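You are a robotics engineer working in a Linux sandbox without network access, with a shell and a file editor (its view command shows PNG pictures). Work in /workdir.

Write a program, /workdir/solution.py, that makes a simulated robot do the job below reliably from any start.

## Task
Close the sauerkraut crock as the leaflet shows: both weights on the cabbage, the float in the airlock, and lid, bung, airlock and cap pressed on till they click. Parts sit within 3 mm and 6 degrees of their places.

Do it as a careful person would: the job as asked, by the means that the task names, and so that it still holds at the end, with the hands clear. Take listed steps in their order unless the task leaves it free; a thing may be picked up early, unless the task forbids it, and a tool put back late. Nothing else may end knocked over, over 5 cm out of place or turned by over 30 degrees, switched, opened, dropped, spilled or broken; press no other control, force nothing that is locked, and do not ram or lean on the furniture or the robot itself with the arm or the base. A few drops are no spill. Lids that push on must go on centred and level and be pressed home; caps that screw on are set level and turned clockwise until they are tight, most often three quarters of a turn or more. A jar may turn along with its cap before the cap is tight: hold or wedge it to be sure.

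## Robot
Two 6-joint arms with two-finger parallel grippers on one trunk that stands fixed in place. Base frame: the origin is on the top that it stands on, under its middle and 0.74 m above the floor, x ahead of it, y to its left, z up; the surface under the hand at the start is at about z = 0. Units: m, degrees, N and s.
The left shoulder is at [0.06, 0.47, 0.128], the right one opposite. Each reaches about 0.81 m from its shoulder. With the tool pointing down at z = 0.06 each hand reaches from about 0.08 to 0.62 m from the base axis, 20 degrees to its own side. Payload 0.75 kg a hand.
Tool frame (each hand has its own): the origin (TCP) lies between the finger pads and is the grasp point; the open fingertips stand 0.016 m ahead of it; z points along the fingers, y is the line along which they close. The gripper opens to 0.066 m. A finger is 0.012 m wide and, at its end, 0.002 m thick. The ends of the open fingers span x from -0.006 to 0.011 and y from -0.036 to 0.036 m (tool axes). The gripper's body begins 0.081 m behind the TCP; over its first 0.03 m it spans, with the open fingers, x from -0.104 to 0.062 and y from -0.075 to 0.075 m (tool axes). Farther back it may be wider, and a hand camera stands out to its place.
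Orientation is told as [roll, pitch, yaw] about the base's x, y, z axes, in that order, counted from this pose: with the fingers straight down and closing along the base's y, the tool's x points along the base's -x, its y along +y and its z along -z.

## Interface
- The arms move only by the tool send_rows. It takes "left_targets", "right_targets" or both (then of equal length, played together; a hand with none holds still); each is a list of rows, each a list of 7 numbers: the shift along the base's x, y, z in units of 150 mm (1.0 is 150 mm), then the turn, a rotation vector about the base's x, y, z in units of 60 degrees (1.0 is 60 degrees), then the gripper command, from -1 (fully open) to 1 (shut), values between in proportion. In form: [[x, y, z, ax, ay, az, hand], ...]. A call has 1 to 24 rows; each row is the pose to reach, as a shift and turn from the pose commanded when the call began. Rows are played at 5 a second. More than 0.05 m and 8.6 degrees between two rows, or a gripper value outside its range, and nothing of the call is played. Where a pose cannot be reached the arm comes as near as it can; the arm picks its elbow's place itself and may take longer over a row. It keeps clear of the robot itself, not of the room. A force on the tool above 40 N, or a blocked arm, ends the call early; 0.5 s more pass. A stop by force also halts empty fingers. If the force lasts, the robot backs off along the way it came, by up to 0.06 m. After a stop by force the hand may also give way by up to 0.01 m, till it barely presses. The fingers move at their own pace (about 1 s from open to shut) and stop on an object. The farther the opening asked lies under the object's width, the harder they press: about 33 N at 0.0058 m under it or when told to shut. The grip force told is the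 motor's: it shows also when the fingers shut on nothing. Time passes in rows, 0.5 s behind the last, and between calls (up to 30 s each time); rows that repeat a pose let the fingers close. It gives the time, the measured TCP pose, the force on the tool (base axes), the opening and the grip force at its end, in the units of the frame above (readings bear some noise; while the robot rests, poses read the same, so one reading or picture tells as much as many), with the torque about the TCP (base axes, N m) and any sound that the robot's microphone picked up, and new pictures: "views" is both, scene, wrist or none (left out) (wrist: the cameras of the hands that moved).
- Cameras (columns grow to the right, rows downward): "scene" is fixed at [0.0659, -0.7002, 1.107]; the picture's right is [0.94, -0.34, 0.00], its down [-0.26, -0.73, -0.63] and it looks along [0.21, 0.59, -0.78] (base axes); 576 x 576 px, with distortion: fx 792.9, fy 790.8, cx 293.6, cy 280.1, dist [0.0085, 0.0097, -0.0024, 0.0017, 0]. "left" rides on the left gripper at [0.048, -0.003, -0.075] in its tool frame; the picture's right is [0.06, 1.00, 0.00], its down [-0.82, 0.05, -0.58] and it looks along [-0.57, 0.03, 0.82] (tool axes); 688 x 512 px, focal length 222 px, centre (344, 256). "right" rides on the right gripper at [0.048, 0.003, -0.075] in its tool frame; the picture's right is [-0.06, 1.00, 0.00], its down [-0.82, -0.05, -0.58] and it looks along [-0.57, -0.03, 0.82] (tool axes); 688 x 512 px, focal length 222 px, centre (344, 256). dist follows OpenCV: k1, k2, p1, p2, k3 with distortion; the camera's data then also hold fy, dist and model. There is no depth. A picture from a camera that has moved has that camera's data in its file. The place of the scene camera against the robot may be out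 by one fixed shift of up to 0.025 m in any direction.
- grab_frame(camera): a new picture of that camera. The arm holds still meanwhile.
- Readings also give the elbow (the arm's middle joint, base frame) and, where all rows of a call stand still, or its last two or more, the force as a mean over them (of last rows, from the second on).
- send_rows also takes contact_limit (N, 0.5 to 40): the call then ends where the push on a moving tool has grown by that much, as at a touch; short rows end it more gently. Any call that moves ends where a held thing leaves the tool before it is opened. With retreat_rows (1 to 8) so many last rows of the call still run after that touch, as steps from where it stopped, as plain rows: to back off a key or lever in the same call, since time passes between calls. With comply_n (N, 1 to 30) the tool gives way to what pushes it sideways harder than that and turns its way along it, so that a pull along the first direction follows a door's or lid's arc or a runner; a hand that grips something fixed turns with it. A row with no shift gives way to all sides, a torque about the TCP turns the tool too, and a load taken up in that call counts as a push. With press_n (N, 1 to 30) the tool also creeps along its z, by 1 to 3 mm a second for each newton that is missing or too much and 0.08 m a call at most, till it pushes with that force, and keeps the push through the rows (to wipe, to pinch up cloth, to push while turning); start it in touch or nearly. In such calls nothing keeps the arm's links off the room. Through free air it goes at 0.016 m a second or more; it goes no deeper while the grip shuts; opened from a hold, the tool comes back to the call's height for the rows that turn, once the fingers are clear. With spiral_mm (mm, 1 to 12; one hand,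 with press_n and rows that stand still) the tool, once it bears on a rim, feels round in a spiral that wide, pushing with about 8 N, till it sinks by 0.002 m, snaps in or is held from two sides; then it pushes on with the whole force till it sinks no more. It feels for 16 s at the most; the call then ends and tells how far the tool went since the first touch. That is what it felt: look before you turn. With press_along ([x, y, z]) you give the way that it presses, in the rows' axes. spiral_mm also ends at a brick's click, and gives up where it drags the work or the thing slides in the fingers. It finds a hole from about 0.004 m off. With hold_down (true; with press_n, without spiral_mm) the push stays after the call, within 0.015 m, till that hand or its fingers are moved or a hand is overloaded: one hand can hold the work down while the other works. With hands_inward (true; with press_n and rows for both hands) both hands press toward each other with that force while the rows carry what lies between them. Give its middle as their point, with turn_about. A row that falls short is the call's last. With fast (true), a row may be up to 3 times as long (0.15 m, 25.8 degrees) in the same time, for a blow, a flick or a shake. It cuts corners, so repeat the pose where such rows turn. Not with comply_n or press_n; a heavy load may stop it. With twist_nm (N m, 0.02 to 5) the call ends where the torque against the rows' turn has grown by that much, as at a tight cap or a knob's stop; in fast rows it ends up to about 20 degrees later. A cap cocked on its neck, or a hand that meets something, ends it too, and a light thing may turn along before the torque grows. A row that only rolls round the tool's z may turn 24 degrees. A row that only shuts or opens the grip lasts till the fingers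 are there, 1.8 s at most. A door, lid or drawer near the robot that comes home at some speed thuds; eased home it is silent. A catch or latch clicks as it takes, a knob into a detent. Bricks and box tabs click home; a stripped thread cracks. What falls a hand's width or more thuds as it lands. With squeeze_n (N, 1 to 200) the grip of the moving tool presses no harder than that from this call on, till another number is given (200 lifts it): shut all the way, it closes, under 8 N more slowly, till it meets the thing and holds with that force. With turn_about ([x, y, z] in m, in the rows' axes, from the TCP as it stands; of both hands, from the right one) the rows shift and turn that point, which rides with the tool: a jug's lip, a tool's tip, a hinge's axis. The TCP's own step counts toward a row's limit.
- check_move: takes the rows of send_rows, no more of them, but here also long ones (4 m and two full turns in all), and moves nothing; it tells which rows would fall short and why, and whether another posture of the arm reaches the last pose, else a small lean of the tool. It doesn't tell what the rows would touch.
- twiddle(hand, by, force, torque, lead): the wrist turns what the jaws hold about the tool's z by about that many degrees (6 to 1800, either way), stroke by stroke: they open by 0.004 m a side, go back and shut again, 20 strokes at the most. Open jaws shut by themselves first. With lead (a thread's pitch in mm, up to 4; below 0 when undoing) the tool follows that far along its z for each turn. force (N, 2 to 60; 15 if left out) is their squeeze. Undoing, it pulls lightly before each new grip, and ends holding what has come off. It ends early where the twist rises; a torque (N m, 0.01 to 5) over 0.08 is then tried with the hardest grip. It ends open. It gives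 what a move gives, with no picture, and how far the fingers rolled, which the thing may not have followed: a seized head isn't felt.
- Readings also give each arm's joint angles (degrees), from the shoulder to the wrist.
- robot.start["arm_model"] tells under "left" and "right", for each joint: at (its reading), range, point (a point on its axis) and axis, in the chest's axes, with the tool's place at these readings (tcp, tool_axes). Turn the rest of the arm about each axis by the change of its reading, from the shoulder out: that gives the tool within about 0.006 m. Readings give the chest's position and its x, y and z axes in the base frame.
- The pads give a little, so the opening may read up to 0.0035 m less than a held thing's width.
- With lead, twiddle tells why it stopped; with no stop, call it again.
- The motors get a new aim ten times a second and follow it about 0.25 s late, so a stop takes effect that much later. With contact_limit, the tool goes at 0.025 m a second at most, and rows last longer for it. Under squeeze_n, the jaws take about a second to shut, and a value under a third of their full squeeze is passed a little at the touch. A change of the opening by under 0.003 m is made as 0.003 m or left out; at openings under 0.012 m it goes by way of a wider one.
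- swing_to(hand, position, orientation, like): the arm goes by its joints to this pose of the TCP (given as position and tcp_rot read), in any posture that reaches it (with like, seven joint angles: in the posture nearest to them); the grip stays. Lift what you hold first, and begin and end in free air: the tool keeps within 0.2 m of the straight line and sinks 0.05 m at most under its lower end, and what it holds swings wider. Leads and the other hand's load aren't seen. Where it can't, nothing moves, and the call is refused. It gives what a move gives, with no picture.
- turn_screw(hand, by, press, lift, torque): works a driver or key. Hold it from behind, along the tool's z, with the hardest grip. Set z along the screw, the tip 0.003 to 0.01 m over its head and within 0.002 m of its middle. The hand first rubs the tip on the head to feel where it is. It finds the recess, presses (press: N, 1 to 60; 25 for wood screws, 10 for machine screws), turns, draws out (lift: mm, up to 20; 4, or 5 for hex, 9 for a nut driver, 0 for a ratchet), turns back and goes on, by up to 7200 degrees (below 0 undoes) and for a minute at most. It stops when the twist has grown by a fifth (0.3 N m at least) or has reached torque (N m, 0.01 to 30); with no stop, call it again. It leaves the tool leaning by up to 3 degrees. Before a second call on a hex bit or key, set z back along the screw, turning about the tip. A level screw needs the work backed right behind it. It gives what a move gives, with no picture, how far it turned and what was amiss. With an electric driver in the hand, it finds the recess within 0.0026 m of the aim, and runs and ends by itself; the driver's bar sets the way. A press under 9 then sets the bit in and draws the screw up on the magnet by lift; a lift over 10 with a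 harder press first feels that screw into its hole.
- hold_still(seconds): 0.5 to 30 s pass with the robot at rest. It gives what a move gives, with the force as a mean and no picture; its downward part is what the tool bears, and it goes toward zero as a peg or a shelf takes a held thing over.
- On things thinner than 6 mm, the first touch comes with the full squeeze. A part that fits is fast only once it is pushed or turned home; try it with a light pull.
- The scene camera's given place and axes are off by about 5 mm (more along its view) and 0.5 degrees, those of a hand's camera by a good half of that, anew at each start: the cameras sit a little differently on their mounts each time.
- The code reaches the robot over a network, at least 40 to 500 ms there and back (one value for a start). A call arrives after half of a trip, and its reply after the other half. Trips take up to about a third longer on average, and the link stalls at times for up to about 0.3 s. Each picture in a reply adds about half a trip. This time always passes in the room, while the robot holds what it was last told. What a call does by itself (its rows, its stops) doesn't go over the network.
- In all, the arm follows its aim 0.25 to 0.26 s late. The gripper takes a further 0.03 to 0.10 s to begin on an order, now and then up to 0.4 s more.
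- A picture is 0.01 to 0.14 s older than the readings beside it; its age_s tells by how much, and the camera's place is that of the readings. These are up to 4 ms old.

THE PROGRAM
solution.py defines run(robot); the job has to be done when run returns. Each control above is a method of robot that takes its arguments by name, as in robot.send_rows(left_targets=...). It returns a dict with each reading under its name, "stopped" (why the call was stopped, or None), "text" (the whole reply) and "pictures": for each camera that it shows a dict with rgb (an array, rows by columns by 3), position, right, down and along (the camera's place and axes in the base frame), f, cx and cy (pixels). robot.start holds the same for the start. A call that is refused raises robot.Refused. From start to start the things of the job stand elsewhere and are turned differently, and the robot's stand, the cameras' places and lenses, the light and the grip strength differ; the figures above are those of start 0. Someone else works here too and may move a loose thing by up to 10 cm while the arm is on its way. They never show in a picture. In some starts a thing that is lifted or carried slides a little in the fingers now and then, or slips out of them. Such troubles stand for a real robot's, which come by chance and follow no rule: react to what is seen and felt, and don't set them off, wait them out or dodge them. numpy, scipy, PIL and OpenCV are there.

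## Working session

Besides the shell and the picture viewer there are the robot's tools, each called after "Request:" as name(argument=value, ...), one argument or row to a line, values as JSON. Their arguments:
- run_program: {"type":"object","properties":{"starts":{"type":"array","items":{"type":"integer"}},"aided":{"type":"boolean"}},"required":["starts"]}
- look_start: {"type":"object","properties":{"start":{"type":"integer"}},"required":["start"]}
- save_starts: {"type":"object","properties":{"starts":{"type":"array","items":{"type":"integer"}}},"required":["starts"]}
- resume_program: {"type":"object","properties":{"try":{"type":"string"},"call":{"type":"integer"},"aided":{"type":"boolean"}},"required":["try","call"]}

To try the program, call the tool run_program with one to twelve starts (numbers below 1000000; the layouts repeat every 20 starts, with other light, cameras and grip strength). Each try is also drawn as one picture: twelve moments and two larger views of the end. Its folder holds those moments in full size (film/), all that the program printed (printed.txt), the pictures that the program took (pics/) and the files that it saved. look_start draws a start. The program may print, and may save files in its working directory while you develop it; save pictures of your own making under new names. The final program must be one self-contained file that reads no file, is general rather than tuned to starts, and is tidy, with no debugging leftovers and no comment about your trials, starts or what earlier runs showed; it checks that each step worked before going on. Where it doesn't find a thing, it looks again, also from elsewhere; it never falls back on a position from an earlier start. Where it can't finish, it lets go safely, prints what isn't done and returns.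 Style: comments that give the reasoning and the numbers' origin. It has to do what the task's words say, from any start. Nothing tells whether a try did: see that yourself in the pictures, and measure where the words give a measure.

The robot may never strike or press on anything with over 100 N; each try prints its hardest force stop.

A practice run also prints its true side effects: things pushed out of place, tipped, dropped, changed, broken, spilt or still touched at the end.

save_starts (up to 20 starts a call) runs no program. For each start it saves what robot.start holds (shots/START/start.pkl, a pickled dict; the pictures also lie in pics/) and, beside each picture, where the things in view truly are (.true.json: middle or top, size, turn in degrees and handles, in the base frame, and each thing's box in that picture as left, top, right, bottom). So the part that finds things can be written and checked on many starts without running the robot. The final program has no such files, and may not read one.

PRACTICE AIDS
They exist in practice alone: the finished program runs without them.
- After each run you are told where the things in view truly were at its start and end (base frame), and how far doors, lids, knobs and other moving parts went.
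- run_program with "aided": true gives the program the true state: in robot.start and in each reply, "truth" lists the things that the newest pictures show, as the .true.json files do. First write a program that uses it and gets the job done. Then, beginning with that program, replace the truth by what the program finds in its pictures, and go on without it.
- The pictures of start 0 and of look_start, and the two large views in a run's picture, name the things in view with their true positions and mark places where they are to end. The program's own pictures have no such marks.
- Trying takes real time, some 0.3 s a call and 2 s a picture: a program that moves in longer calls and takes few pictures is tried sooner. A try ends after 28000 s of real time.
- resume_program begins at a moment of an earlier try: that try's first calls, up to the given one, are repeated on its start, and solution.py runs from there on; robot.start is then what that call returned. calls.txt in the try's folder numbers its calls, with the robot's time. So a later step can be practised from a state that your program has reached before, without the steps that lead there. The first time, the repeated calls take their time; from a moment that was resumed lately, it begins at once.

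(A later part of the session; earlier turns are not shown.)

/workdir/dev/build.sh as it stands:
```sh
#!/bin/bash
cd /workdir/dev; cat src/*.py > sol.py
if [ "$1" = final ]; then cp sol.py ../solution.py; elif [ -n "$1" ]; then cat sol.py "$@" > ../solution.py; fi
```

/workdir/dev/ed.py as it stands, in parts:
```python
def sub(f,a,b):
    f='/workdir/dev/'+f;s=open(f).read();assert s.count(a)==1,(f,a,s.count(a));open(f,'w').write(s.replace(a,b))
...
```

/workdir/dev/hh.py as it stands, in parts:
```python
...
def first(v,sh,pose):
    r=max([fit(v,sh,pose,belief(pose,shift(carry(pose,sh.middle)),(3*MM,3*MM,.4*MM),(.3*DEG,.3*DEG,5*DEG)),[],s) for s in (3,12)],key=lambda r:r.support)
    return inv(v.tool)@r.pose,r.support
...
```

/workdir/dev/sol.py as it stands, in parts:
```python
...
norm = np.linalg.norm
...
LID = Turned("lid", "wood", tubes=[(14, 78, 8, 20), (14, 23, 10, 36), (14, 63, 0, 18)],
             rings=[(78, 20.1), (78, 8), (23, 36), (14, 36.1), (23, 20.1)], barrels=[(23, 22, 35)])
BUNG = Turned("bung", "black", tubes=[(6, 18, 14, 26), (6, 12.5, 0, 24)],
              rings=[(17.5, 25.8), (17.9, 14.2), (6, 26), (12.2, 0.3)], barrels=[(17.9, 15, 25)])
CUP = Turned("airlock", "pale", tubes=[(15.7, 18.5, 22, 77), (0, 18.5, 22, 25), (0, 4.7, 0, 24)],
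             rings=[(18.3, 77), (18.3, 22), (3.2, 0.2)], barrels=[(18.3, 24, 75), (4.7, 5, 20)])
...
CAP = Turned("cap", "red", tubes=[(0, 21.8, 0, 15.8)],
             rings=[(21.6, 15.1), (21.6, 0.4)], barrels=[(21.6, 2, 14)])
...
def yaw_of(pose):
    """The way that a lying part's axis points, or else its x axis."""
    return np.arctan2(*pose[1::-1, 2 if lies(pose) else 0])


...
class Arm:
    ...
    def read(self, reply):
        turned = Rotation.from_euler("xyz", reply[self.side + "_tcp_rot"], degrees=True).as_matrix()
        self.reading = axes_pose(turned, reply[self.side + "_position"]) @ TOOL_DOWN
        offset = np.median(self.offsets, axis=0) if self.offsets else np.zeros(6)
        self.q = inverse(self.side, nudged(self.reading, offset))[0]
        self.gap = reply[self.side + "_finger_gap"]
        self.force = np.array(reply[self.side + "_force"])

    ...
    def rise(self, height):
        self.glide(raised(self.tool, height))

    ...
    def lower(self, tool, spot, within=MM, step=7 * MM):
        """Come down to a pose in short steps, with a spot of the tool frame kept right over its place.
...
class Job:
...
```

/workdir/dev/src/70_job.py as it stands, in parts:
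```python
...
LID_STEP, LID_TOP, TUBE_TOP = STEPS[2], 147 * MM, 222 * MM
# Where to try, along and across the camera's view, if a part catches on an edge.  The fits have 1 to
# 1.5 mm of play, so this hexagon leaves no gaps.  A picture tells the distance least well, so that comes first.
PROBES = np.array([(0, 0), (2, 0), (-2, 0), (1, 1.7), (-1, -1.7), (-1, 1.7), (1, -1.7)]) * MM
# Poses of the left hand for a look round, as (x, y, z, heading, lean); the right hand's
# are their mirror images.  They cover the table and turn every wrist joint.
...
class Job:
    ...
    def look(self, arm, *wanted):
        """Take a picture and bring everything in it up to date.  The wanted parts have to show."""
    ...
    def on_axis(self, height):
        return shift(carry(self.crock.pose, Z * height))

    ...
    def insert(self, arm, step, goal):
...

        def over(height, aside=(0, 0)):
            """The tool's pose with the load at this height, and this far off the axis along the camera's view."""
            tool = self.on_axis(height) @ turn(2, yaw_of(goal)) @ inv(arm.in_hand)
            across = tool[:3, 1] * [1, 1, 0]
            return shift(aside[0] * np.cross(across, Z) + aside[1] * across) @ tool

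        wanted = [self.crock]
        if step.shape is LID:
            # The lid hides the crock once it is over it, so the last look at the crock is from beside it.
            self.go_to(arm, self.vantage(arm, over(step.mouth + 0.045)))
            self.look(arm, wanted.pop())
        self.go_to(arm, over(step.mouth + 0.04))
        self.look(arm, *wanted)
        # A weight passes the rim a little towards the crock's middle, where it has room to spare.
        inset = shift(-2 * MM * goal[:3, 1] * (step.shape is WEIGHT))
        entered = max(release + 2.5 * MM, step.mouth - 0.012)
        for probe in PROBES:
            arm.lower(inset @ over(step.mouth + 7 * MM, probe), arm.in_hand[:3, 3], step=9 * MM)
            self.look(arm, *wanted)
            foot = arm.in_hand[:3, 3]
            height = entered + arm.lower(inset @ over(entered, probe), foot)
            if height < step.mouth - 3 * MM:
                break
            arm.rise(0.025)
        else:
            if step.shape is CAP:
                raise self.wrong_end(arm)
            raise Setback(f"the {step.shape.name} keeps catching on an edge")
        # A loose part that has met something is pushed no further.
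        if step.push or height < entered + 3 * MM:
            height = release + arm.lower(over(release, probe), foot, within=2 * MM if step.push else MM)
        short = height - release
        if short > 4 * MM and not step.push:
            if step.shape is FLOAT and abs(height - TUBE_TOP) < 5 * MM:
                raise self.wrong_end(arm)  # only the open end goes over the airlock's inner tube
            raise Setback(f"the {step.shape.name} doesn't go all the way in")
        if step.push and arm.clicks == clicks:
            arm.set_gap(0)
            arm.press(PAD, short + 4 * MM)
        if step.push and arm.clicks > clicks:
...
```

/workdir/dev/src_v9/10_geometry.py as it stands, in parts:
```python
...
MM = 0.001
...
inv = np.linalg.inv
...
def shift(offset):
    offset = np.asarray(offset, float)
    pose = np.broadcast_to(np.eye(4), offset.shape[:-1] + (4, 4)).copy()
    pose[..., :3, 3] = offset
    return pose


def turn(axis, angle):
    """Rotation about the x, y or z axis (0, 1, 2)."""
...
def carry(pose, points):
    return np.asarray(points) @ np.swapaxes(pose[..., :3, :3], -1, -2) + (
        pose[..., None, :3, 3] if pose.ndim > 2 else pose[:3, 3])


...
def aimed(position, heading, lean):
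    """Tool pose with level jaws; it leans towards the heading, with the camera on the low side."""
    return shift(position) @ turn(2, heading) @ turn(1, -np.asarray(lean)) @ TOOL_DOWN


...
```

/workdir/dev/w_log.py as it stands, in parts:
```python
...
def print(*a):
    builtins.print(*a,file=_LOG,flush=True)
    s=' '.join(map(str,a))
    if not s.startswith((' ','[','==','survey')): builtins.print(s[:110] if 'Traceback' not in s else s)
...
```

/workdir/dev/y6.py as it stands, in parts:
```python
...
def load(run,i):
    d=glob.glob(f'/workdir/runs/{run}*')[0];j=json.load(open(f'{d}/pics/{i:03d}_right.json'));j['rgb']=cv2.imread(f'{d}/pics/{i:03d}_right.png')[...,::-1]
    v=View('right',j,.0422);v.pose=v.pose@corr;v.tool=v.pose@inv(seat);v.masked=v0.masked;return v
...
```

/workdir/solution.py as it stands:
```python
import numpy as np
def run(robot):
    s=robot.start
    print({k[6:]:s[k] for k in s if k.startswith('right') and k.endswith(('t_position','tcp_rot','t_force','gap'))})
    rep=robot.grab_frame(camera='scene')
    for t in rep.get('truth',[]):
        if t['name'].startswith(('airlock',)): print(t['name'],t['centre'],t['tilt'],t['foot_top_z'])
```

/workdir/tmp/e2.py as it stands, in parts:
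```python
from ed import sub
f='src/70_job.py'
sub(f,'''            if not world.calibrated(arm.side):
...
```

```bash
cd /workdir/dev; ./build.sh final; cat > y9.py <<'E'
import numpy as np
from numpy.linalg import norm
rng=np.random.default_rng(0)
G=np.mgrid[-4:4.1:.25,-4:4.1:.25].reshape(2,-1).T
OLD=np.array([(0, 0), (2, 0), (-2, 0), (1, 1.7), (-1, -1.7), (-1, 1.7), (1, -1.7)])
def stray(): return rng.normal(0,.5 if rng.random()>.05 else 2,2)
def hole():
    s=1 if rng.random()>.1 else 2.2
    return rng.normal(0,[.7*s,.5*s])
def old(play):
    h=hole()
    for i,p in enumerate(OLD):
        if norm(p+stray()-h)<play: return i+1
    return 99
def new(play,sd,R,k,N=14):
    h=hole();odds=1/(1+norm(G/sd,axis=1)**2)**k
    for i in range(N):
        a=G[odds.argmax()]+stray()
        if norm(a-h)<play: return i+1
        odds=odds*(1-.95*np.exp(-(norm(G-a-rng.normal(0,.2,2),axis=1)/R)**4))
    return 99
def new2(play,sd,R,N=14):
    h=hole();cost=norm(G/sd,axis=1)
    for i in range(N):
        a=G[cost.argmin()]+stray()
        if norm(a-h)<play: return i+1
        cost=cost+100*(norm(G-a-rng.normal(0,.2,2),axis=1)<R)
    return 99
def rep(n,f):
    r=np.array([f() for _ in range(6000)]);print(n,[round(float((r>k).mean()*100),1) for k in (1,2,4,7,10,12,14)])
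for play in (1.1,1.4):
    rep('old',lambda:old(play))
    for sd,R,k in [((1.4,1),1.2,1),((1.4,1),1.5,1),((1.4,1),1.5,2),((1.4,1),1.8,1)]: rep(f'new {sd} {R} {k}',lambda:new(play,sd,R,k))
    for R in (1,1.25,1.5): rep(f'new2 {R}',lambda:new2(play,(1.4,1),R))
E
python y9.py; cat > y10.py <<'E'
import glob,re,sys,numpy as np,pickle,os
np.set_printoptions(precision=1,suppress=True,linewidth=200)
out=[]
for f in sorted(sum([glob.glob(f'/workdir/runs/{p}*/detail.txt') for p in sys.argv[1:]],[])):
    t=open(f).read();m=re.findall(r'sits float True \[(.*?)\]mm \[(.*?)\]',t)
    if not m or not os.path.exists(f[:-10]+'log.pkl'): continue
    L=pickle.load(open(f[:-10]+'log.pkl','rb'));T=[]
    for n,kw,d in L:
        tr={x['name']:x for x in d.get('truth') or []}
        if 'airlock float' in tr and 'airlock cup' in tr and abs(tr['airlock float']['centre'][2]-.207)<.0015:
            T.append((np.array(tr['airlock float']['centre'])-tr['airlock cup']['centre'])[:2]*1e3)
    if T: out.append((np.array(m[-1][0].split(),float)[:2],T[0],T[-1],f.split('/')[3]))
E=np.array([o[0]-o[1] for o in out]);print(len(out),'est-true sd',E.std(0),'max',abs(E).max(0))
for o in sorted(out,key=lambda o:-max(np.hypot(*o[0]),np.hypot(*o[2])))[:14]: print(*o)
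E
python y10.py 028 029 030 031 032 033 035 036 037
```

```text
old [42.1, 36.3, 28.0, 20.2, 20.2, 20.2, 20.2]
new (1.4, 1) 1.2 1 [44.0, 22.3, 8.7, 3.4, 1.8, 1.2, 0.9]
new (1.4, 1) 1.5 1 [43.7, 24.0, 10.7, 5.5, 4.4, 4.0, 3.7]
new (1.4, 1) 1.5 2 [43.9, 23.7, 9.1, 4.2, 2.5, 1.9, 1.5]
new (1.4, 1) 1.8 1 [43.3, 26.3, 15.9, 12.3, 11.2, 10.8, 10.3]
new2 1 [43.9, 24.2, 10.2, 4.8, 2.6, 2.1, 1.7]
new2 1.25 [43.6, 22.4, 9.2, 4.0, 2.0, 1.3, 0.9]
new2 1.5 [43.4, 22.9, 9.6, 4.2, 2.8, 2.3, 2.0]
old [26.5, 19.9, 11.0, 5.1, 5.1, 5.1, 5.1]
new (1.4, 1) 1.2 1 [28.3, 10.8, 3.8, 1.6, 0.9, 0.6, 0.4]
new (1.4, 1) 1.5 1 [27.0, 10.5, 3.3, 1.1, 0.4, 0.3, 0.2]
new (1.4, 1) 1.5 2 [26.6, 9.8, 3.0, 1.1, 0.5, 0.3, 0.2]
new (1.4, 1) 1.8 1 [27.6, 11.5, 4.3, 1.8, 1.2, 1.0, 0.9]
new2 1 [26.9, 11.6, 4.8, 2.3, 1.3, 0.9, 0.6]
new2 1.25 [28.0, 11.4, 4.2, 1.9, 1.1, 0.7, 0.5]
new2 1.5 [26.4, 10.5, 3.5, 1.1, 0.5, 0.4, 0.2]
75 est-true sd [ 9.3 28.3] max [ 58.4 176.8]
[-2.5  2.2] [-1.  2.] [-1.  2.] 028_start373
[-1.3  1.9] [0. 1.] [0. 1.] 033_start435
[0.6 2.2] [1. 1.] [1. 1.] 028_start371
[0.5 0.2] [ 2. -1.] [ 2. -1.] 029_start393
[-0.4  0.4] [ 1. -1.] [ 2. -1.] 029_start398
[-1.2 -0.7] [-2. -1.] [-2. -1.] 032_start410
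[ 0.4 -1.3] [ 0. -1.] [ 1. -2.] 036_start468
[-1.2 -0.8] [-2. -1.] [-2. -1.] 029_start361
[0.4 1.4] [-58. 175.] [1. 2.] 036_start473
[-1.3 -0.6] [-2.  0.] [-2.  0.] 030_start382
[-1.2  0.5] [-2.  0.] [-2.  0.] 037_start468
[-1.4  1.3] [-1.  0.] [-1.  0.] 033_start438
[-1.7 -0.4] [-2. -1.] [-1.  0.] 028_start378
[-1.4 -1. ] [ 0. -1.] [ 0. -1.] 036_start479
```

```bash
cd /workdir/dev; cp -r src src_v10; cat > /tmp/e1.py <<'E'
from ed import sub
F='src/70_job.py'
sub(F,'''# Where to try, along and across the camera's view, if a part catches on an edge.  The fits have 1 to
# 1.5 mm of play, so this hexagon leaves no gaps.  A picture tells the distance least well, so that comes first.
PROBES = np.array([(0, 0), (2, 0), (-2, 0), (1, 1.7), (-1, -1.7), (-1, 1.7), (1, -1.7)]) * MM
''','''# Where a mouth may truly be, along and across the camera's view, the likeliest place first:
# a picture tells the distance least well.
PROBES = np.array(sorted(itertools.product(np.arange(-4, 4.1, 0.25), repeat=2),
                         key=lambda probe: np.hypot(probe[0], 1.4 * probe[1]))) * MM
# The play of the tightest fit, the cap's on the airlock; this many goes cover 3 mm all round.
PLAY, GOES = 1.3 * MM, 12
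''')
sub(F,'''        def over(height, aside=(0, 0)):
            """The tool's pose with the load at this height, and this far off the axis along the camera's view."""
            tool = self.on_axis(height) @ turn(2, yaw_of(goal)) @ inv(arm.in_hand)
            across = tool[:3, 1] * [1, 1, 0]
            return shift(aside[0] * np.cross(across, Z) + aside[1] * across) @ tool
''','''        def over(height, aside=np.zeros(3)):
            """The tool's pose with the load at this height, and this far off the crock's axis."""
            return shift(aside) @ self.on_axis(height) @ turn(2, yaw_of(goal)) @ inv(arm.in_hand)
''')
sub(F,'''        inset = shift(-2 * MM * goal[:3, 1] * (step.shape is WEIGHT))
        entered = max(release + 2.5 * MM, step.mouth - 0.012)
        for probe in PROBES:
            arm.lower(inset @ over(step.mouth + 7 * MM, probe), arm.in_hand[:3, 3], step=9 * MM)
            self.look(arm, *wanted)
            foot = arm.in_hand[:3, 3]
            height = entered + arm.lower(inset @ over(entered, probe), foot)
            if height < step.mouth - 3 * MM:
                break
            arm.rise(0.025)
''','''        inset = -2 * MM * goal[:3, 1] * (step.shape is WEIGHT)
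        entered = max(release + 2.5 * MM, step.mouth - 0.012)
        sideways = arm.tool[:3, 1] * [1, 1, 0]
        probes = inset + PROBES @ [np.cross(sideways, Z), sideways]
        for _ in range(GOES):
            arm.lower(over(step.mouth + 7 * MM, probes[0]), arm.in_hand[:3, 3], step=9 * MM)
            self.look(arm, *wanted)
            foot = arm.in_hand[:3, 3]
            # A joint that breaks loose can throw the hand 3 mm off, so it lines up again just over the mouth.
            arm.lower(over(step.mouth + 2.5 * MM, probes[0]), foot, within=0.6 * MM)
            height = entered + arm.lower(over(entered, probes[0]), foot)
            if height < step.mouth - 3 * MM:
                break
            # It has caught on an edge.  That rules out where it has truly been, not where it was aimed.
            caught = carry(arm.tool - over(height), foot)
            probes = probes[norm(probes - caught, axis=1) > PLAY]
            arm.rise(0.025)
''')
sub(F,'''            height = release + arm.lower(over(release, probe), foot, within=2 * MM if step.push else MM)
''','''            height = release + arm.lower(over(release, probes[0] - inset), foot, within=2 * MM if step.push else MM)
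''')
E
PYTHONPATH=. python /tmp/e1.py; grep -n "def carry" -A6 src/10_geometry.py; cat w_unsure.py; cat w_drop.py
```

```text
74:def carry(pose, points):
75-    return np.asarray(points) @ np.swapaxes(pose[..., :3, :3], -1, -2) + (
76-        pose[..., None, :3, 3] if pose.ndim > 2 else pose[:3, 3])
77-
78-
79-def raised(pose, height):
80-    return shift(Z * height) @ pose
_cal=World.calibrated
_N=Counter()
_lr=Job.look_round
def lr(self,arm):
    _N[arm.side]+=1;return _lr(self,arm)
Job.look_round=lr
World.calibrated=lambda s,side: _cal(s,side) and _N[side]>1

# ---- practice only: let the load go at a random moment of the carry
_rng=np.random.default_rng(int(time.time()*1e3)%2**31);DROP={'row':None,'n':{}}
P_DROP={WEIGHT:.3,LID:.35,BUNG:.7,CUP:.6,FLOAT:.7,CAP:.7}
_take2=Job.take
def take2(self,plan):
    DROP['row']=None;_take2(self,plan);sh=plan.part.shape
    if DROP['n'].get(sh,0)<1 and _rng.random()<P_DROP[sh]: DROP['row']=int(_rng.integers(1,38))
Job.take=take2
_send2=Arm.send
def send2(self,aims,**o):
    if not self.load or DROP['row'] is None or sys._getframe(1).f_code.co_name!='follow': return _send2(self,aims,**o)
    k=DROP['row']
    if k+3>len(aims): DROP['row']=max(0,k-len(aims));return _send2(self,aims,**o)
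    DROP['row']=None;sh=self.load.shape;DROP['n'][sh]=DROP['n'].get(sh,0)+1
    j=max(0,k-20);r=_send2(self,aims[:j],**o) if j else None
    if r: return r
    batch=np.array(aims[j:k+3]);rows=between(forward(self.side,self.aim),forward(self.side,batch))/ROW_UNITS
    g=np.ones(len(rows));g[-3:]=max(-1,1-2*(self.width+.012)/OPEN_GAP)
    g[-5:-3]=g[-1] if len(g)>4 else 1
    rep=self.robot.send_rows(**{self.side+'_targets':np.c_[rows,g].tolist()},views='none');self.read(rep);self.aim=self.q if rep['stopped'] else batch[-1]
    self.grip=float(g[-1]);_send2(self,[self.aim]*5);self.grip=1.;_send2(self,[self.aim]*6)
    print('DROP',sh.name,'at',np.round(carry(self.tool@self.in_hand,sh.middle)*1e3),'tilt',round(lean_of(self.tool@self.in_hand)/DEG))
    return 'the held thing left the tool'
Arm.send=send2
```

```bash
cd /workdir/dev; cat > /tmp/e1.py <<'E'
from ed import sub
F='src/70_job.py'
sub(F,"carry(arm.tool - over(height), foot)","carry(arm.tool, foot) - carry(over(height), foot)")
E
PYTHONPATH=. python /tmp/e1.py; cat > w_bias.py <<'E'

# ---- practice only: believe the axis 2 to 3 mm off while a push fit goes in
_rngb=np.random.default_rng(int(time.time()*1e3)%2**31);BIAS=[np.zeros(3)]
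_axis=Job.on_axis
Job.on_axis=lambda s,h: shift(BIAS[0]*(sys._getframe(1).f_code.co_name=='over'))@_axis(s,h)
_ins3=Job.insert
def ins3(self,arm,step,goal):
    a=_rngb.uniform(0,7);BIAS[0]=np.array([np.cos(a),np.sin(a),0])*_rngb.uniform(2,3)*MM*(step.shape in (CAP,CUP,BUNG,LID))
    n=[0];_r=arm.rise
    def rise(h):
        n[0]+=h==.025;return _r(h)
    arm.rise=rise
    try: _ins3(self,arm,step,goal)
    finally:
        del arm.rise
        if n[0]: print('BIAS',step.shape.name,BIAS[0][:2]*1e3,'caught',n[0])
        BIAS[0]=np.zeros(3)
Job.insert=ins3
E
./build.sh w_log.py w_bias.py; python -c "import ast;ast.parse(open('../solution.py').read())"; awk 'length>120' sol.py; df -h /workdir | tail -1
```

```text
/dev/vda        252G   14G   68G  17% /
```

Request:
run_program(
  starts=[480,483,486,489,492,495],
  aided=true,
)

```text
start 480: the program ran to its end; ended at 715 s after 422 calls; force stops 0; side effects: none; picture: runs/051_start480/film.png
truly, at the start (base frame, m): sauerkraut crock middle [0.341, 0.085, 0.068], turned 61.0 degrees; crock weight middle [0.341, 0.34, 0.016], turned 21.0 degrees; crock weight middle [0.481, 0.448, 0.016], turned -11.0 degrees; airlock float middle [0.205, 0.469, 0.018], turned -35.0 degrees; crock lid middle [0.29, -0.219, 0.018], turned 116.0 degrees; rubber bung middle [0.361, 0.486, 0.013], turned -116.0 degrees; airlock cup middle [0.5, 0.171, 0.019], turned 73.0 degrees; airlock cap middle [0.568, -0.052, 0.008], turned -35.0 degrees; leaflet middle [0.69, 0.277, 0.133], turned -84.0 degrees; mason jar middle [0.7, -0.24, 0.063], turned -99.0 degrees
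truly, at the end (base frame, m): sauerkraut crock middle [0.341, 0.085, 0.068], turned 61.0 degrees; airlock float middle [0.34, 0.085, 0.207], turned 125.0 degrees; crock lid middle [0.341, 0.085, 0.145], turned -28.0 degrees; rubber bung middle [0.341, 0.085, 0.162], turned 180.0 degrees; airlock cup middle [0.341, 0.085, 0.192], turned 164.0 degrees; airlock cap middle [0.341, 0.085, 0.226], turned 14.0 degrees; canning jar middle [0.7, -0.47, 0.083], turned -77.0 degrees
BIAS lid [-1.1  2.6] caught 1
Setback: the left arm was stopped: stopped in row 5 (left hand): the held thing left the tool; the commanded p
BIAS cap [2.2 1.3] caught 1
The crock is closed.
END MB 230 cpu 36 t 714.5 calls 423

start 483: the program ran to its end; ended at 704 s after 442 calls; force stops 0; side effects: none; picture: runs/051_start483/film.png
truly, at the start (base frame, m): sauerkraut crock middle [0.178, 0.088, 0.068], turned 77.0 degrees; crock weight middle [0.26, 0.29, 0.016], turned -89.0 degrees; crock weight middle [0.357, 0.145, 0.016], turned 175.0 degrees; airlock float middle [0.403, 0.334, 0.018], turned 122.0 degrees; crock lid middle [0.243, -0.232, 0.018], turned 137.0 degrees; rubber bung middle [0.34, 0.221, 0.013], turned 10.0 degrees; airlock cup middle [0.608, 0.036, 0.019], turned 151.0 degrees; airlock cap middle [0.508, -0.253, 0.008], turned -171.0 degrees; mason jar middle [0.65, -0.24, 0.063], turned -99.0 degrees; leaflet middle [0.633, 0.354, 0.133], turned -85.0 degrees
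truly, at the end (base frame, m): sauerkraut crock middle [0.178, 0.088, 0.068], turned 76.0 degrees; airlock float middle [0.178, 0.087, 0.207], turned 80.0 degrees; crock lid middle [0.178, 0.088, 0.145], turned 154.0 degrees; rubber bung middle [0.178, 0.088, 0.162], turned -8.0 degrees; airlock cup middle [0.178, 0.088, 0.192], turned 87.0 degrees; airlock cap middle [0.178, 0.088, 0.226], turned -122.0 degrees; leaflet middle [0.633, 0.354, 0.133], turned -85.0 degrees; canning jar middle [0.65, -0.47, 0.083], turned -77.0 degrees; mason jar middle [0.662, -0.35, 0.063], turned -88.0 degrees
push bung
aside airlock
BIAS cap [1.5 1.4] caught 4
The crock is closed.
END MB 205 cpu 45 t 703.5 calls 443

start 486: the program ran to its end; ended at 1442 s after 712 calls; force stops 1, the hardest at 42 N; side effects: none; picture: runs/051_start486/film.png
truly, at the start (base frame, m): sauerkraut crock middle [0.197, -0.115, 0.068], turned 8.0 degrees; crock weight middle [0.262, 0.123, 0.016], turned -159.0 degrees; crock weight middle [0.396, 0.298, 0.016], turned 32.0 degrees; airlock float middle [0.216, 0.296, 0.018], turned -71.0 degrees; crock lid middle [0.504, -0.1, 0.018], turned -88.0 degrees; rubber bung middle [0.41, 0.147, 0.013], turned 26.0 degrees; airlock cup middle [0.351, -0.008, 0.019], turned 129.0 degrees; airlock cap middle [0.262, -0.404, 0.008], turned 9.0 degrees; leaflet middle [0.591, 0.225, 0.133], turned -93.0 degrees
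truly, at the end (base frame, m): sauerkraut crock middle [0.197, -0.116, 0.068], turned 6.0 degrees; crock lid middle [0.198, -0.115, 0.145], turned -65.0 degrees; rubber bung middle [0.198, -0.115, 0.162], turned 44.0 degrees; airlock cup middle [0.198, -0.115, 0.192], turned -123.0 degrees; airlock cap middle [0.198, -0.115, 0.226], turned -30.0 degrees; mason jar middle [0.6, -0.39, 0.063], turned -99.0 degrees; mason jar middle [0.612, -0.5, 0.063], turned -88.0 degrees; canning jar middle [0.6, -0.62, 0.083], turned -77.0 degrees; leaflet middle [0.591, 0.225, 0.133], turned -93.0 degrees
push lid
Setback: the crock isn't where it was
push lid
Setback: the crock isn't where it was
Setback: the bung isn't where it was
push bung
Setback: the bung isn't where it was
push bung
Setback: the bung isn't where it was
Setback: the cap isn't where it was
Setback: the cap slipped out of the fingers
BIAS cap [-0.8  2.3] caught 1
push cap
Not done: a part that had clicked has come off again.
END MB 401 cpu 117 t 1441.9 calls 713

start 489: the program ran to its end; ended at 698 s after 390 calls; force stops 0; side effects: none; picture: runs/051_start489/film.png
truly, at the start (base frame, m): sauerkraut crock middle [0.342, 0.058, 0.068], turned -137.0 degrees; crock weight middle [0.422, 0.485, 0.016], turned 19.0 degrees; crock weight middle [0.433, 0.272, 0.016], turned 138.0 degrees; airlock float middle [0.243, 0.302, 0.018], turned 48.0 degrees; crock lid middle [0.205, -0.252, 0.018], turned -166.0 degrees; rubber bung middle [0.3, 0.303, 0.013], turned 153.0 degrees; airlock cup middle [0.544, -0.005, 0.019], turned 177.0 degrees; airlock cap middle [0.478, -0.235, 0.008], turned -173.0 degrees
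truly, at the end (base frame, m): sauerkraut crock middle [0.342, 0.058, 0.068], turned -137.0 degrees; airlock float middle [0.342, 0.058, 0.207], turned 37.0 degrees; crock lid middle [0.342, 0.058, 0.145], turned 53.0 degrees; rubber bung middle [0.342, 0.058, 0.162], turned 124.0 degrees; airlock cup middle [0.342, 0.058, 0.192], turned -166.0 degrees; airlock cap middle [0.342, 0.058, 0.226], turned 106.0 degrees; canning jar middle [0.7, -0.52, 0.083], turned -77.0 degrees; leaflet middle [0.709, 0.335, 0.133], turned -89.0 degrees
Setback: the lid isn't where it was
aside airlock
BIAS cap [0.3 2.1] caught 1
The crock is closed.
END MB 217 cpu 44 t 697.9 calls 391

start 492: the program ran to its end; ended at 770 s after 412 calls; force stops 0; side effects: none; picture: runs/051_start492/film.png
truly, at the start (base frame, m): sauerkraut crock middle [0.292, -0.023, 0.068], turned -146.0 degrees; crock weight middle [0.33, 0.489, 0.016], turned 134.0 degrees; crock weight middle [0.334, 0.156, 0.016], turned 1.0 degrees; airlock float middle [0.277, 0.24, 0.018], turned 54.0 degrees; crock lid middle [0.359, -0.287, 0.018], turned -162.0 degrees; rubber bung middle [0.168, 0.226, 0.013], turned -88.0 degrees; airlock cup middle [0.604, -0.077, 0.019], turned 32.0 degrees; airlock cap middle [0.54, -0.238, 0.008], turned -66.0 degrees; leaflet middle [0.602, 0.244, 0.133], turned -100.0 degrees; mason jar middle [0.65, -0.29, 0.063], turned -99.0 degrees
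truly, at the end (base frame, m): sauerkraut crock middle [0.292, -0.023, 0.068], turned -146.0 degrees; airlock float middle [0.292, -0.021, 0.207], turned -132.0 degrees; crock lid middle [0.292, -0.023, 0.145], turned -140.0 degrees; rubber bung middle [0.292, -0.023, 0.162], turned 126.0 degrees; airlock cup middle [0.292, -0.023, 0.192], turned -106.0 degrees; airlock cap middle [0.292, -0.023, 0.227], turned -42.0 degrees; canning jar middle [0.65, -0.52, 0.083], turned -77.0 degrees; leaflet middle [0.602, 0.244, 0.133], turned -100.0 degrees; mason jar middle [0.662, -0.4, 0.063], turned -88.0 degrees; mason jar middle [0.65, -0.29, 0.063], turned -99.0 degrees
Setback: the left arm was stopped: stopped in row 4 (left hand): the held thing left the tool; the commanded p
BIAS bung [2.6 0.6] caught 1
Not done: a part that had clicked has come off again.
END MB 208 cpu 37 t 769.5 calls 413

start 495: the program ran to its end; ended at 865 s after 444 calls; force stops 1, the hardest at 40 N; side effects: none; picture: runs/051_start495/film.png
truly, at the start (base frame, m): sauerkraut crock middle [0.32, 0.044, 0.068], turned -84.0 degrees; crock weight middle [0.321, 0.39, 0.016], turned -3.0 degrees; crock weight middle [0.372, 0.215, 0.016], turned -60.0 degrees; airlock float middle [0.496, 0.128, 0.018], turned -54.0 degrees; crock lid middle [0.192, -0.219, 0.018], turned 115.0 degrees; rubber bung middle [0.466, 0.339, 0.013], turned -65.0 degrees; airlock cup middle [0.182, 0.065, 0.019], turned -112.0 degrees; airlock cap middle [0.498, -0.186, 0.008], turned 134.0 degrees; mason jar middle [0.65, -0.29, 0.063], turned -99.0 degrees; leaflet middle [0.633, 0.208, 0.133], turned -88.0 degrees
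truly, at the end (base frame, m): sauerkraut crock middle [0.32, 0.045, 0.068], turned -84.0 degrees; airlock float middle [0.321, 0.045, 0.207], turned -58.0 degrees; crock lid middle [0.32, 0.045, 0.145], turned 93.0 degrees; rubber bung middle [0.32, 0.045, 0.162], turned 46.0 degrees; airlock cup middle [0.32, 0.045, 0.192], turned 145.0 degrees; airlock cap middle [0.32, 0.045, 0.226], turned 169.0 degrees; canning jar middle [0.65, -0.52, 0.083], turned -77.0 degrees; mason jar middle [0.662, -0.4, 0.063], turned -88.0 degrees; mason jar middle [0.65, -0.29, 0.063], turned -99.0 degrees; leaflet middle [0.633, 0.208, 0.133], turned -88.0 degrees
Setback: the weight isn't where it was
aside airlock
BIAS cap [1.4 1.6] caught 1
The crock is closed.
END MB 215 cpu 49 t 864.6 calls 445
```

```bash
cd /workdir/runs; grep -n "pop\|snap\|^== \|BIAS\|Setback" 051_start492/detail.txt | cut -c1-150 | tail -22; echo; awk '/== insert cap/{f=1} f' 051_start492/detail.txt | cut -c1-260 | head -40
```

```text
21:== take weight left  1.1 lean 10 at [344. 497.   7.] to [295. -22.  98.]
26:== insert weight at 98.2 q [-63.  31.  65.   3.  76. -23.] lean 10
35:== take weight left  1.6 lean 10 at [338. 150.   8.] to [295. -23.  98.]
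40:== insert weight at 98.2 q [-68.  35.  56.   2.  80. 153.] lean 10
49:== take weight right  1.3 lean 0 at [275. -42. 106.] to [295. -22.  98.]
55:== insert weight at 98.2 q [ 64.  26.  71.  -2.  83. -79.] lean 1
64:== take lid right  0.5 lean 10 at [ 362. -287.   18.] to [295. -22. 127.]
69:== insert lid at 127.1 q [63. 24. 70. -2. 77. -0.] lean 10
79:  [219] send_rows: None ['heard: snap']
83:== take bung left  1.9 lean 23 at [172. 226.  12.] to [295. -22. 149.]
88:== insert bung at 148.9 q [-68.  22.  72.  10.  67. 150.] lean 23
102:  [272] send_rows: None ['heard: snap']
106:BIAS bung [2.6 0.6] caught 1
107:== take airlock right  2.9 lean 38 at [608. -77.  19.] to [295. -23. 153.]
112:== insert airlock at 153.0 q [ 59.  -0. 109.  25.  22. 145.] lean 53
123:  [323] send_rows: None ['heard: snap']
127:== take float left  3.0 lean 30 at [281. 240.  17.] to [294. -22. 209.]
133:== insert float at 209.0 q [-58.  18.  66. -18.  69.  34.] lean 31
142:== take cap right  2.1 lean 23 at [ 543. -239.    8.] to [294. -23. 217.]
147:== insert cap at 217.1 q [63. 14. 73. -2. 72.  0.] lean 22
158:  [406] send_rows: None ['heard: snap']
161:  [409] send_rows: None ['heard: pop']

== insert cap at 217.1 q [63. 14. 73. -2. 72.  0.] lean 22
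[382] t722 look r gap 42.9 | crock err[ 2.9  0.5 -0.4] tilt 0.4/0 sup 0.9 | held cap err[ 1.4  0.8 -0.3] tilt 0.1/0 sup 0.89 slid [ 0.   0.  -0.1]mm [-0.   0.1 -0. ]deg
   lower -2.8 from [ 2.  -5.2 32.8] via [-1.3 -1.2 25.8] [-0.8 -0.  16.9] [-0.7 -0.  10.2] [ 0.8 -0.2  1.2] [-0.   1.  -2.8] ang [-0.5 -0.   0.1] F[4.9 8.5 2.8]
[388] t730 look r gap 42.9 | crock err[ 2.9  0.5 -0.4] tilt 0.4/0 sup 0.92 | held cap err[ 2.2 -0.1 -0.6] tilt 0.5/1 sup 0.94 slid [-0.1 -0.   0. ]mm [-0.  0.  0.]deg
   lower 0.4 from [-0.2  0.7  2. ] via [-0.6  0.5  1.4] [-0.1 -1.1 -0.7] [ 0.1 -1.1  0.3] [-0.  -1.1  0.4] ang [-0.5 -0.4  0.1] F[3.7 6.  2.5]
   lower 2.9 from [-0.1 -1.1 13.4] via [-0.6  0.9 10.1] [-0.2  0.8 10.1] [-0.6  1.1  3. ] [-0.6  1.1  2.9] [-0.6  1.1  2.9] ang [ 0.4 -0.2  0.4] F[-4.8 -3.4  6.5]
   lower 4.7 from [-0.6  1.1  5.4] via [-0.6  1.2  5.2] [-0.4  1.4  4.9] [-0.4  1.4  4.7] ang [ 0.8 -0.3  0. ] F[-1.5  1.7 15.4]
     press [-0.   0.  -0.1]mm [0.1 0.  0. ]deg F[-1.1  1.7 20.6] gap 42.3
     press [-0.  -0.1 -0.1]mm [ 0.1  0.  -0.1]deg F[-0.4  4.5 28.5] gap 42.3
     press [-0.  -0.2 -0.2]mm [ 0.1  0.  -0.1]deg F[-3.7  0.4 30.3] gap 42.3
     press [-0.  -0.5 -0.4]mm [ 0.1  0.2 -0. ]deg F[-3.7 -2.4 31.6] gap 42.3
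  [406] send_rows: None ['heard: snap']
     press [ -0.6  -2.1 -14.6]mm [-1.8  1.2 -0.2]deg F[-1.6  0.7 26.3] gap 41.5
     press [ -0.8  -1.7 -17. ]mm [-1.5  1.1 -0.2]deg F[-2.2  2.2 11. ] gap 40.9
  [409] send_rows: None ['heard: pop']
[411] t764 look r gap 65.8 | crock err[ 2.3 -0.3 -0.4] tilt 0.4/0 sup 0.8
Not done: a part that had clicked has come off again.
END MB 208 cpu 37 t 769.5 calls 413
```

```bash
cd /workdir/runs; grep -n "pop\|snap\|^== \|BIAS\|Setback\|found" 051_start486/detail.txt | cut -c1-170 | tail -42
```

```text
61:  [155] send_rows: None ['heard: snap']
64:== push lid
66:Setback: the crock isn't where it was
67:   found [164..172] crock level [ 198. -113.   68.] err[ 1.8  2.2 -0.4] tilt 0.5/0
72:== push lid
74:Setback: the crock isn't where it was
75:   found [180..189] crock level [ 198. -113.   68.] err[ 1.7  2.4 -0.4] tilt 0.5/0
80:== take lid right  0.5 lean 0 at [ 197. -113.  146.] to [ 198. -113.  127.]
84:  [202] send_rows: None ['heard: pop']
86:== insert lid at 127.0 q [ 70.   6.  94.  -2.  82. -58.] lean 1
95:  [229] send_rows: None ['heard: snap']
99:== take bung left  2.4 lean 30 at [408. 152.  13.] to [ 198. -114.  149.]
104:== insert bung at 149.0 q [-78.  29.  63.   3.  58. -11.] lean 29
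122:Setback: the bung isn't where it was
123:   found [290..300] bung level [ 199. -119.  162.] err[ 2.2  0.2 -8.2] tilt 0.1/26
125:== push bung
127:Setback: the bung isn't where it was
128:   found [308..316] bung level [ 199. -119.  162.] err[ 2.3  0.  -8.1] tilt 0.1/26
130:== push bung
132:Setback: the bung isn't where it was
133:   found [325..364] bung askew [ 198. -116.  170.] err[0.9 2.9 0.3] tilt 25.0/26
135:== take bung right  2.5 lean 18 at [ 198. -116.  170.] to [ 198. -114.  149.]
140:== insert bung at 149.0 q [ 73.   6.  92.  -9.  86. 105.] lean 8
150:  [404] send_rows: None ['heard: snap']
154:== take airlock right  3.6 lean 7 at [352.  -4.  19.] to [ 198. -113.  153.]
159:== insert airlock at 152.9 q [  79.  -20.  151. -148.   37.  -23.] lean 81
169:  [454] send_rows: None ['heard: snap']
173:== take float left  3.6 lean 52 at [213. 299.  17.] to [ 197. -113.  209.]
178:== insert float at 209.0 q [-83.  16.  81.  29.  35. 139.] lean 53
187:== take cap right  2.7 lean 7 at [ 267. -401.    8.] to [ 197. -113.  217.]
189:Setback: the cap isn't where it was
190:   found [511..514] cap level [ 296. -449.    8.] err[ 5.8  3.2 -0.1] tilt 0.1/0
191:== take cap right  2.7 lean 8 at [ 296. -449.    8.] to [ 197. -113.  217.]
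196:== insert cap at 217.1 q [ 64.   3.  86.   6.  90. 107.] lean 8
214:== take cap right  2.2 lean 4 at [ 199. -110.  231.] to [ 197. -113.  217.]
220:Setback: the cap slipped out of the fingers
221:   found [581..621] cap askew [ 200. -108.  227.] err[-0.9  0.8 -4.5] tilt 8.2/30
224:== take cap right  2.5 lean 7 at [ 200. -108.  227.] to [ 197. -113.  217.]
229:== insert cap at 216.9 q [ 66. -12. 106.   4.  63. 135.] lean 25
249:BIAS cap [-0.8  2.3] caught 1
251:== push cap
257:  [706] send_rows: None ['heard: snap']
```

```bash
cd /workdir/runs; sed -n 48,86p 051_start486/detail.txt | cut -c1-280; echo ...; sed -n 104,122p 051_start486/detail.txt | cut -c1-280; echo ...; sed -n 196,220p 051_start486/detail.txt | cut -c1-280; grep -l "heard: pop" 0*/detail.txt
```

```text
   lower 0.1 from [ 0.6 -1.3 33.1] via [-0.7  0.7 27.7] [-0.7  0.5 18.6] [ 0.3 -0.8  9.3] [-0.2  0.2  3.7] [-0.4 -0.1  0.1] ang [-0.3  0.2  0.2] F[-0.2 -0.8  0.5]
[133] t268 look r gap 45.1 | held lid err[1.  3.3 0.1] tilt 0.4/1 sup 0.91 slid [ 0. -0. -0.]mm [-0. -0.  0.]deg
   lower -0.7 from [-0.3 -0.2  4.7] via [-0.3  0.5  2.1] [ 0.8 -0.4 -0.3] [ 0.1  0.3 -0.7] ang [-0.2 -0.1 -0.2] F[1.1 0.8 0.6]
   lower 0.6 from [0.1 0.3 7.3] via [0.4 0.4 2.7] [0.2 1.4 2. ] [1.2 1.7 0.7] [1.2 1.5 0.6] [1.3 1.3 0.6] ang [ 0.3 -0.3 -0.3] F[3.2 4.3 0.9]
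   lower 2.9 from [1.3 1.3 3.1] via [1.3 1.3 3. ] [1.4 1.3 3. ] [1.3 1.3 2.9] ang [ 0.5 -0.3 -0.2] F[ 6.3  9.1 11.1]
     press [0. 0. 0.]mm [0.2 0.1 0.2]deg F[ 5.4  8.7 14.1] gap 45.1
     press [ 0.1  0.  -0.2]mm [0.2 0.1 0.2]deg F[ 5.2  7.  17.1] gap 45.1
     press [ 0.1  0.  -0.2]mm [0.2 0.1 0.2]deg F[ 4.6  7.7 18.5] gap 45.1
     press [ 0.2 -0.3  0. ]mm [0.2 0.1 0.2]deg F[ 6.5  8.9 26.4] gap 45.1
     press [ 0.2 -0.3  0. ]mm [0.2 0.1 0.2]deg F[ 6.6  7.3 30. ] gap 45.1
     press [ 0.3 -0.2 -0.1]mm [0.2 0.2 0.2]deg F[ 5.6  7.7 31.5] gap 45.1
     press [ 0.3 -0.2 -0.1]mm [0.2 0.2 0.2]deg F[ 5.7  5.7 34.2] gap 45.1
     press [-0.  -0.2 -0.1]mm [0.2 0.2 0.2]deg F[4.5 5.8 7.6] gap 45.1
  [155] send_rows: None ['heard: snap']
[157] t303 look r gap 66.0 | lid err[ 0.8  3.3 -0.1] tilt 0.4/0 sup 0.9
   sits lid True [-0.3 -0.4  1. ]mm [-0.2 -0.3 30. ]deg
== push lid
[160] t307 look r gap 66.0 | crock err[ 1.6  2.6 -0.6] tilt 0.3/0 sup None | lid err[ 0.7  3.4 -0.1] tilt 0.4/0 sup 0.93
Setback: the crock isn't where it was
   found [164..172] crock level [ 198. -113.   68.] err[ 1.8  2.2 -0.4] tilt 0.5/0
   relocate crock [ 0.4 -0.6  0.1]mm [-0.2 -0.1 -0. ]deg
   relocate weight [-0.  -0.3  0.1]mm [0. 0. 0.]deg
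   relocate weight [-0.  -0.3  0.1]mm [0. 0. 0.]deg
   sits lid True [-1.   0.1  1. ]mm [-0.3 -0.3 30. ]deg
== push lid
[176] t349 look r gap 66.0 | crock err[ 1.8  2.2 -0.5] tilt 0.0/0 sup None | lid err[0.8 3.3 0.1] tilt 0.4/0 sup 0.95
Setback: the crock isn't where it was
   found [180..189] crock level [ 198. -113.   68.] err[ 1.7  2.4 -0.4] tilt 0.5/0
   relocate crock [ 0.3 -0.2  0.1]mm [-0.3 -0.4 -0. ]deg
   relocate weight [-0.1  0.2  0. ]mm [0. 0. 0.]deg
   relocate weight [-0.1  0.2  0. ]mm [0. 0. 0.]deg
   sits lid True [-0.8 -0.2  1.1]mm [-0.2 -0.3 30. ]deg
== take lid right  0.5 lean 0 at [ 197. -113.  146.] to [ 198. -113.  127.]
[193] t394 look r gap 66.0 | lid err[0.7 3.3 0.1] tilt 0.4/0 sup 0.97
[195] t397 look r gap 66.0 | lid err[0.7 3.4 0.1] tilt 0.4/0 sup 0.91
   lower 0.1 from [-0.4  0.3 30.9] via [-0.4  0.1 21.9] [-0.4 -0.4 12. ] [-0.2  0.5  3.6] [ 0.2 -0.7  0.1] ang [-0.5 -0.1 -0. ] F[0.6 1.9 3.3]
  [202] send_rows: None ['heard: pop']
[203] t408 look r gap 44.4 | held lid err[ 0.3  3.4 -0.4] tilt 0.5/1 sup 0.92 slid [ 0.1  0.4 -2.2]mm [ 0.7 -0.2  0. ]deg
== insert lid at 127.0 q [ 70.   6.  94.  -2.  82. -58.] lean 1
...
== insert bung at 149.0 q [-78.  29.  63.   3.  58. -11.] lean 29
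[252] t488 look l gap 33.6 | crock err[ 1.1  2.7 -0.5] tilt 0.3/0 sup 0.87 | held bung err[ 0.8  1.1 -0.7] tilt 0.2/1 sup 0.76 slid [ 0.1 -0.1 -0. ]mm [-0.1 -0.  -0. ]deg
   lower 0.7 from [ 0.5 -0.2 33.3] via [ 0.3  0.6 26.5] [ 0.2  0.  19.4] [-0.3 -0.  10. ] [-0.3  0.5  2.8] [-0.4 -0.3  0.7] ang [ 0.5  0.3 -0.2] F[  4.1 -13.7   3.1]
[258] t495 look l gap 35.3 | crock err[ 1.   2.8 -0.5] tilt 0.3/0 sup 0.9 | held bung err[ 0.2  2.7 -0.4] tilt 0.6/1 sup 0.82 slid [-1.2  0.9  0.8]mm [-0.1  0.1 -0. ]deg
   lower 1.3 from [-1.1  1.4  6.1] via [0.1 0.  4.6] [ 1.1  0.5 -1.6] [-0.6  0.9 -1.8] [-1.6  0.1  0.3] [-0.4  0.6  0.8] [-0.5 -1.5  2.2] [-0.5  0.5  1.6] [-0.5  0.2  1.3] ang [-0.2 -0.5 -0. ] F[  2.4 -13.2   3.5]
   lower 6.8 from [-0.5  0.2 15.3] via [-0.5 -0.1 11.3] [ 0.8 -1.  11.1] [ 2.9 -3.3  8.8] [ 2.3 -1.   7.7] [ 2.2 -0.9  7.6] [ 1.8 -0.4  6.8] ang [-0.7 -0.4  0.4] F[ 2.  -3.5 10.2]
   lower -0.9 from [ 1.8 -0.4  9.3] via [ 0.7  1.2 -0.9] ang [ 0.1 -0.   0.3] F[ 1.3 -1.3  8.4]
     press [ 0.1 -0.1 -0.1]mm [ 0.  0. -0.]deg F[ 2.9 -6.9 17.3] gap 33.6
     press [ 0.1 -0.1 -0.2]mm [0.1 0.1 0.1]deg F[ 1.5  1.1 14.5] gap 33.6
     press [ 0.1 -0.1 -0.2]mm [-0.   0.3  0.2]deg F[ 2.1 -1.4 19.3] gap 33.6
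     press [ 0.1 -0.1 -0.3]mm [0.1 0.3 0.2]deg F[ 0.5  5.3 20.6] gap 33.6
     press [ 0.2 -0.2 -0.5]mm [0.1 0.4 0.1]deg F[ 2.2 -1.  28. ] gap 33.6
     press [ 0.2 -0.2 -0.5]mm [0.  0.5 0.2]deg F[ 3.  -2.  33.7] gap 33.6
     press [ 0.1 -0.2 -0.6]mm [-0.   0.6  0.2]deg F[ 1.1  2.7 33.2] gap 33.6
  [282] send_rows: stopped in row 3 (left hand): the force on the tool passed its limit at 42 N (the readings are from after the stop); the commanded pose is now the measured one []
     press [ 0.1  0.  -0. ]mm [0.  0.4 0.2]deg F[-0.5  1.3  0.3] gap 33.6
   glide miss [-0.7 -1.2 14.8]mm [-1.9  0.1  0. ]deg F[-3.3 12.3 -5.2]
[286] t535 look l gap 65.8 | bung err[ 0.6  5.  -8. ] tilt 0.0/26 sup None
Setback: the bung isn't where it was
...
== insert cap at 217.1 q [ 64.   3.  86.   6.  90. 107.] lean 8
[531] t1090 look r gap 42.2 | crock err[ 1.1  2.2 -0.4] tilt 0.5/0 sup 0.86 | held cap err[ 0.   3.6 -0.7] tilt 0.1/1 sup 0.97 slid [ 0. -0.  0.]mm [0. 0. 0.]deg
   lower -0.2 from [ 0.6 -1.3 32.3] via [-1.  -0.2 28. ] [-1.2 -0.3 18.2] [ 0.1 -0.3 10.4] [ 0.3 -0.3  1.8] [-0.3 -0.3 -0.2] ang [-0.6 -0.1 -0.1] F[2.5 6.4 2.9]
[537] t1098 look r gap 42.2 | crock err[ 1.1  2.2 -0.4] tilt 0.4/0 sup 0.91 | held cap err[ 0.3  2.7 -0. ] tilt 0.6/1 sup 0.98 slid [ 0.  0. -0.]mm [0. 0. 0.]deg
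   lower 0.8 from [-0.2 -0.3  4.5] via [-0.8  1.   1.7] [-0.1  0.2  1.8] [-0.2  0.3  0.8] ang [-0.  -0.4  0.1] F[3.3 6.1 3.2]
   lower -1.2 from [-0.3  0.3 13.8] via [-0.7 -0.2  9.8] [ 0.1 -0.5  7.9] [ 0.7 -1.1  3.8] [-1.3 -1.  -0. ] [-1.9 -0.4 -1.2] [-1.9 -0.4 -1.2] ang [-0.4  0.4  0.4] F[-4.2 -5.7  7.8]
   lower 0.8 from [-2.  -0.4  1.3] via [-2.2 -0.   1. ] [-2.2 -0.   0.9] [-1.8  0.4  0.8] ang [0.1 0.5 0.4] F[-4.9 -5.3 13. ]
     press [-0.1 -0.2 -0.1]mm [ 0.  -0.1 -0. ]deg F[ -8.3 -10.6  13.2] gap 41.5
     press [-0.1 -0.3 -0.2]mm [ 0.  -0.1  0.1]deg F[-7.7 -7.2 21.7] gap 41.5
     press [-0.1 -0.4  0.1]mm [ 0.  -0.1  0.1]deg F[-9.3 -9.7 21.6] gap 41.5
     press [-0.1 -0.4  0.1]mm [ 0.  -0.1  0.1]deg F[-8.3 -6.4 26.7] gap 41.5
     press [-0.  -0.5 -0.2]mm [-0.2 -0.5  0.3]deg F[ -8.8 -10.4  27.1] gap 41.5
     press [ 0.4 -0.5 -2.8]mm [-0.7 -0.8  0.4]deg F[-8.6 -7.  28.7] gap 42.0
     press [  2.8  -1.9 -19.5]mm [-2.9 -0.5  0.3]deg F[-7.9 -5.1 22.7] gap 37.2
     press [  2.9  -1.  -19.3]mm [-1.8 -0.1 -0.1]deg F[-4.5 -3.1  3.4] gap 37.0
[562] t1135 look r gap 66.0 | cap err[-0.   3.1 -0.4] tilt 4.9/19 sup 0.9
   sits cap False [2.5 3.4 5.6]mm [  3.5  -4.1 -89.9]deg
   sits cap False [ 2.5  3.3 -7.4]mm [  3.5  -4.1 -89.9]deg
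== take cap right  2.2 lean 4 at [ 199. -110.  231.] to [ 197. -113.  217.]
[565] t1139 look r gap 66.0 | cap err[-0.3  3.1 -0.2] tilt 5.8/19 sup 0.91
   relocate cap [0.6 0.  0.2]mm [ 1.3 -7.3  0.2]deg
[567] t1142 look r gap 66.0 | cap err[-0.6  3.1  0.4] tilt 17.0/19 sup 0.91
   lower -0.2 from [ 0.7 -1.4 29.6] via [-0.1 -0.5 21.3] [-0.4 -0.2 12.9] [-0.2  0.3  4. ] [-0.6 -0.1  1.5] [ 0.  -0.5 -0.2] ang [-0.3  0.6  0. ] F[3.  3.7 1.3]
[576] t1158 look r gap 12.7 | held cap err[-2.9  0.1 49.3] tilt 17.4/30 sup 0.00 slid [0. 0. 0.]mm [-0.  0. -0.]deg
Setback: the cap slipped out of the fingers
028_start372/detail.txt
051_start486/detail.txt
051_start492/detail.txt
```

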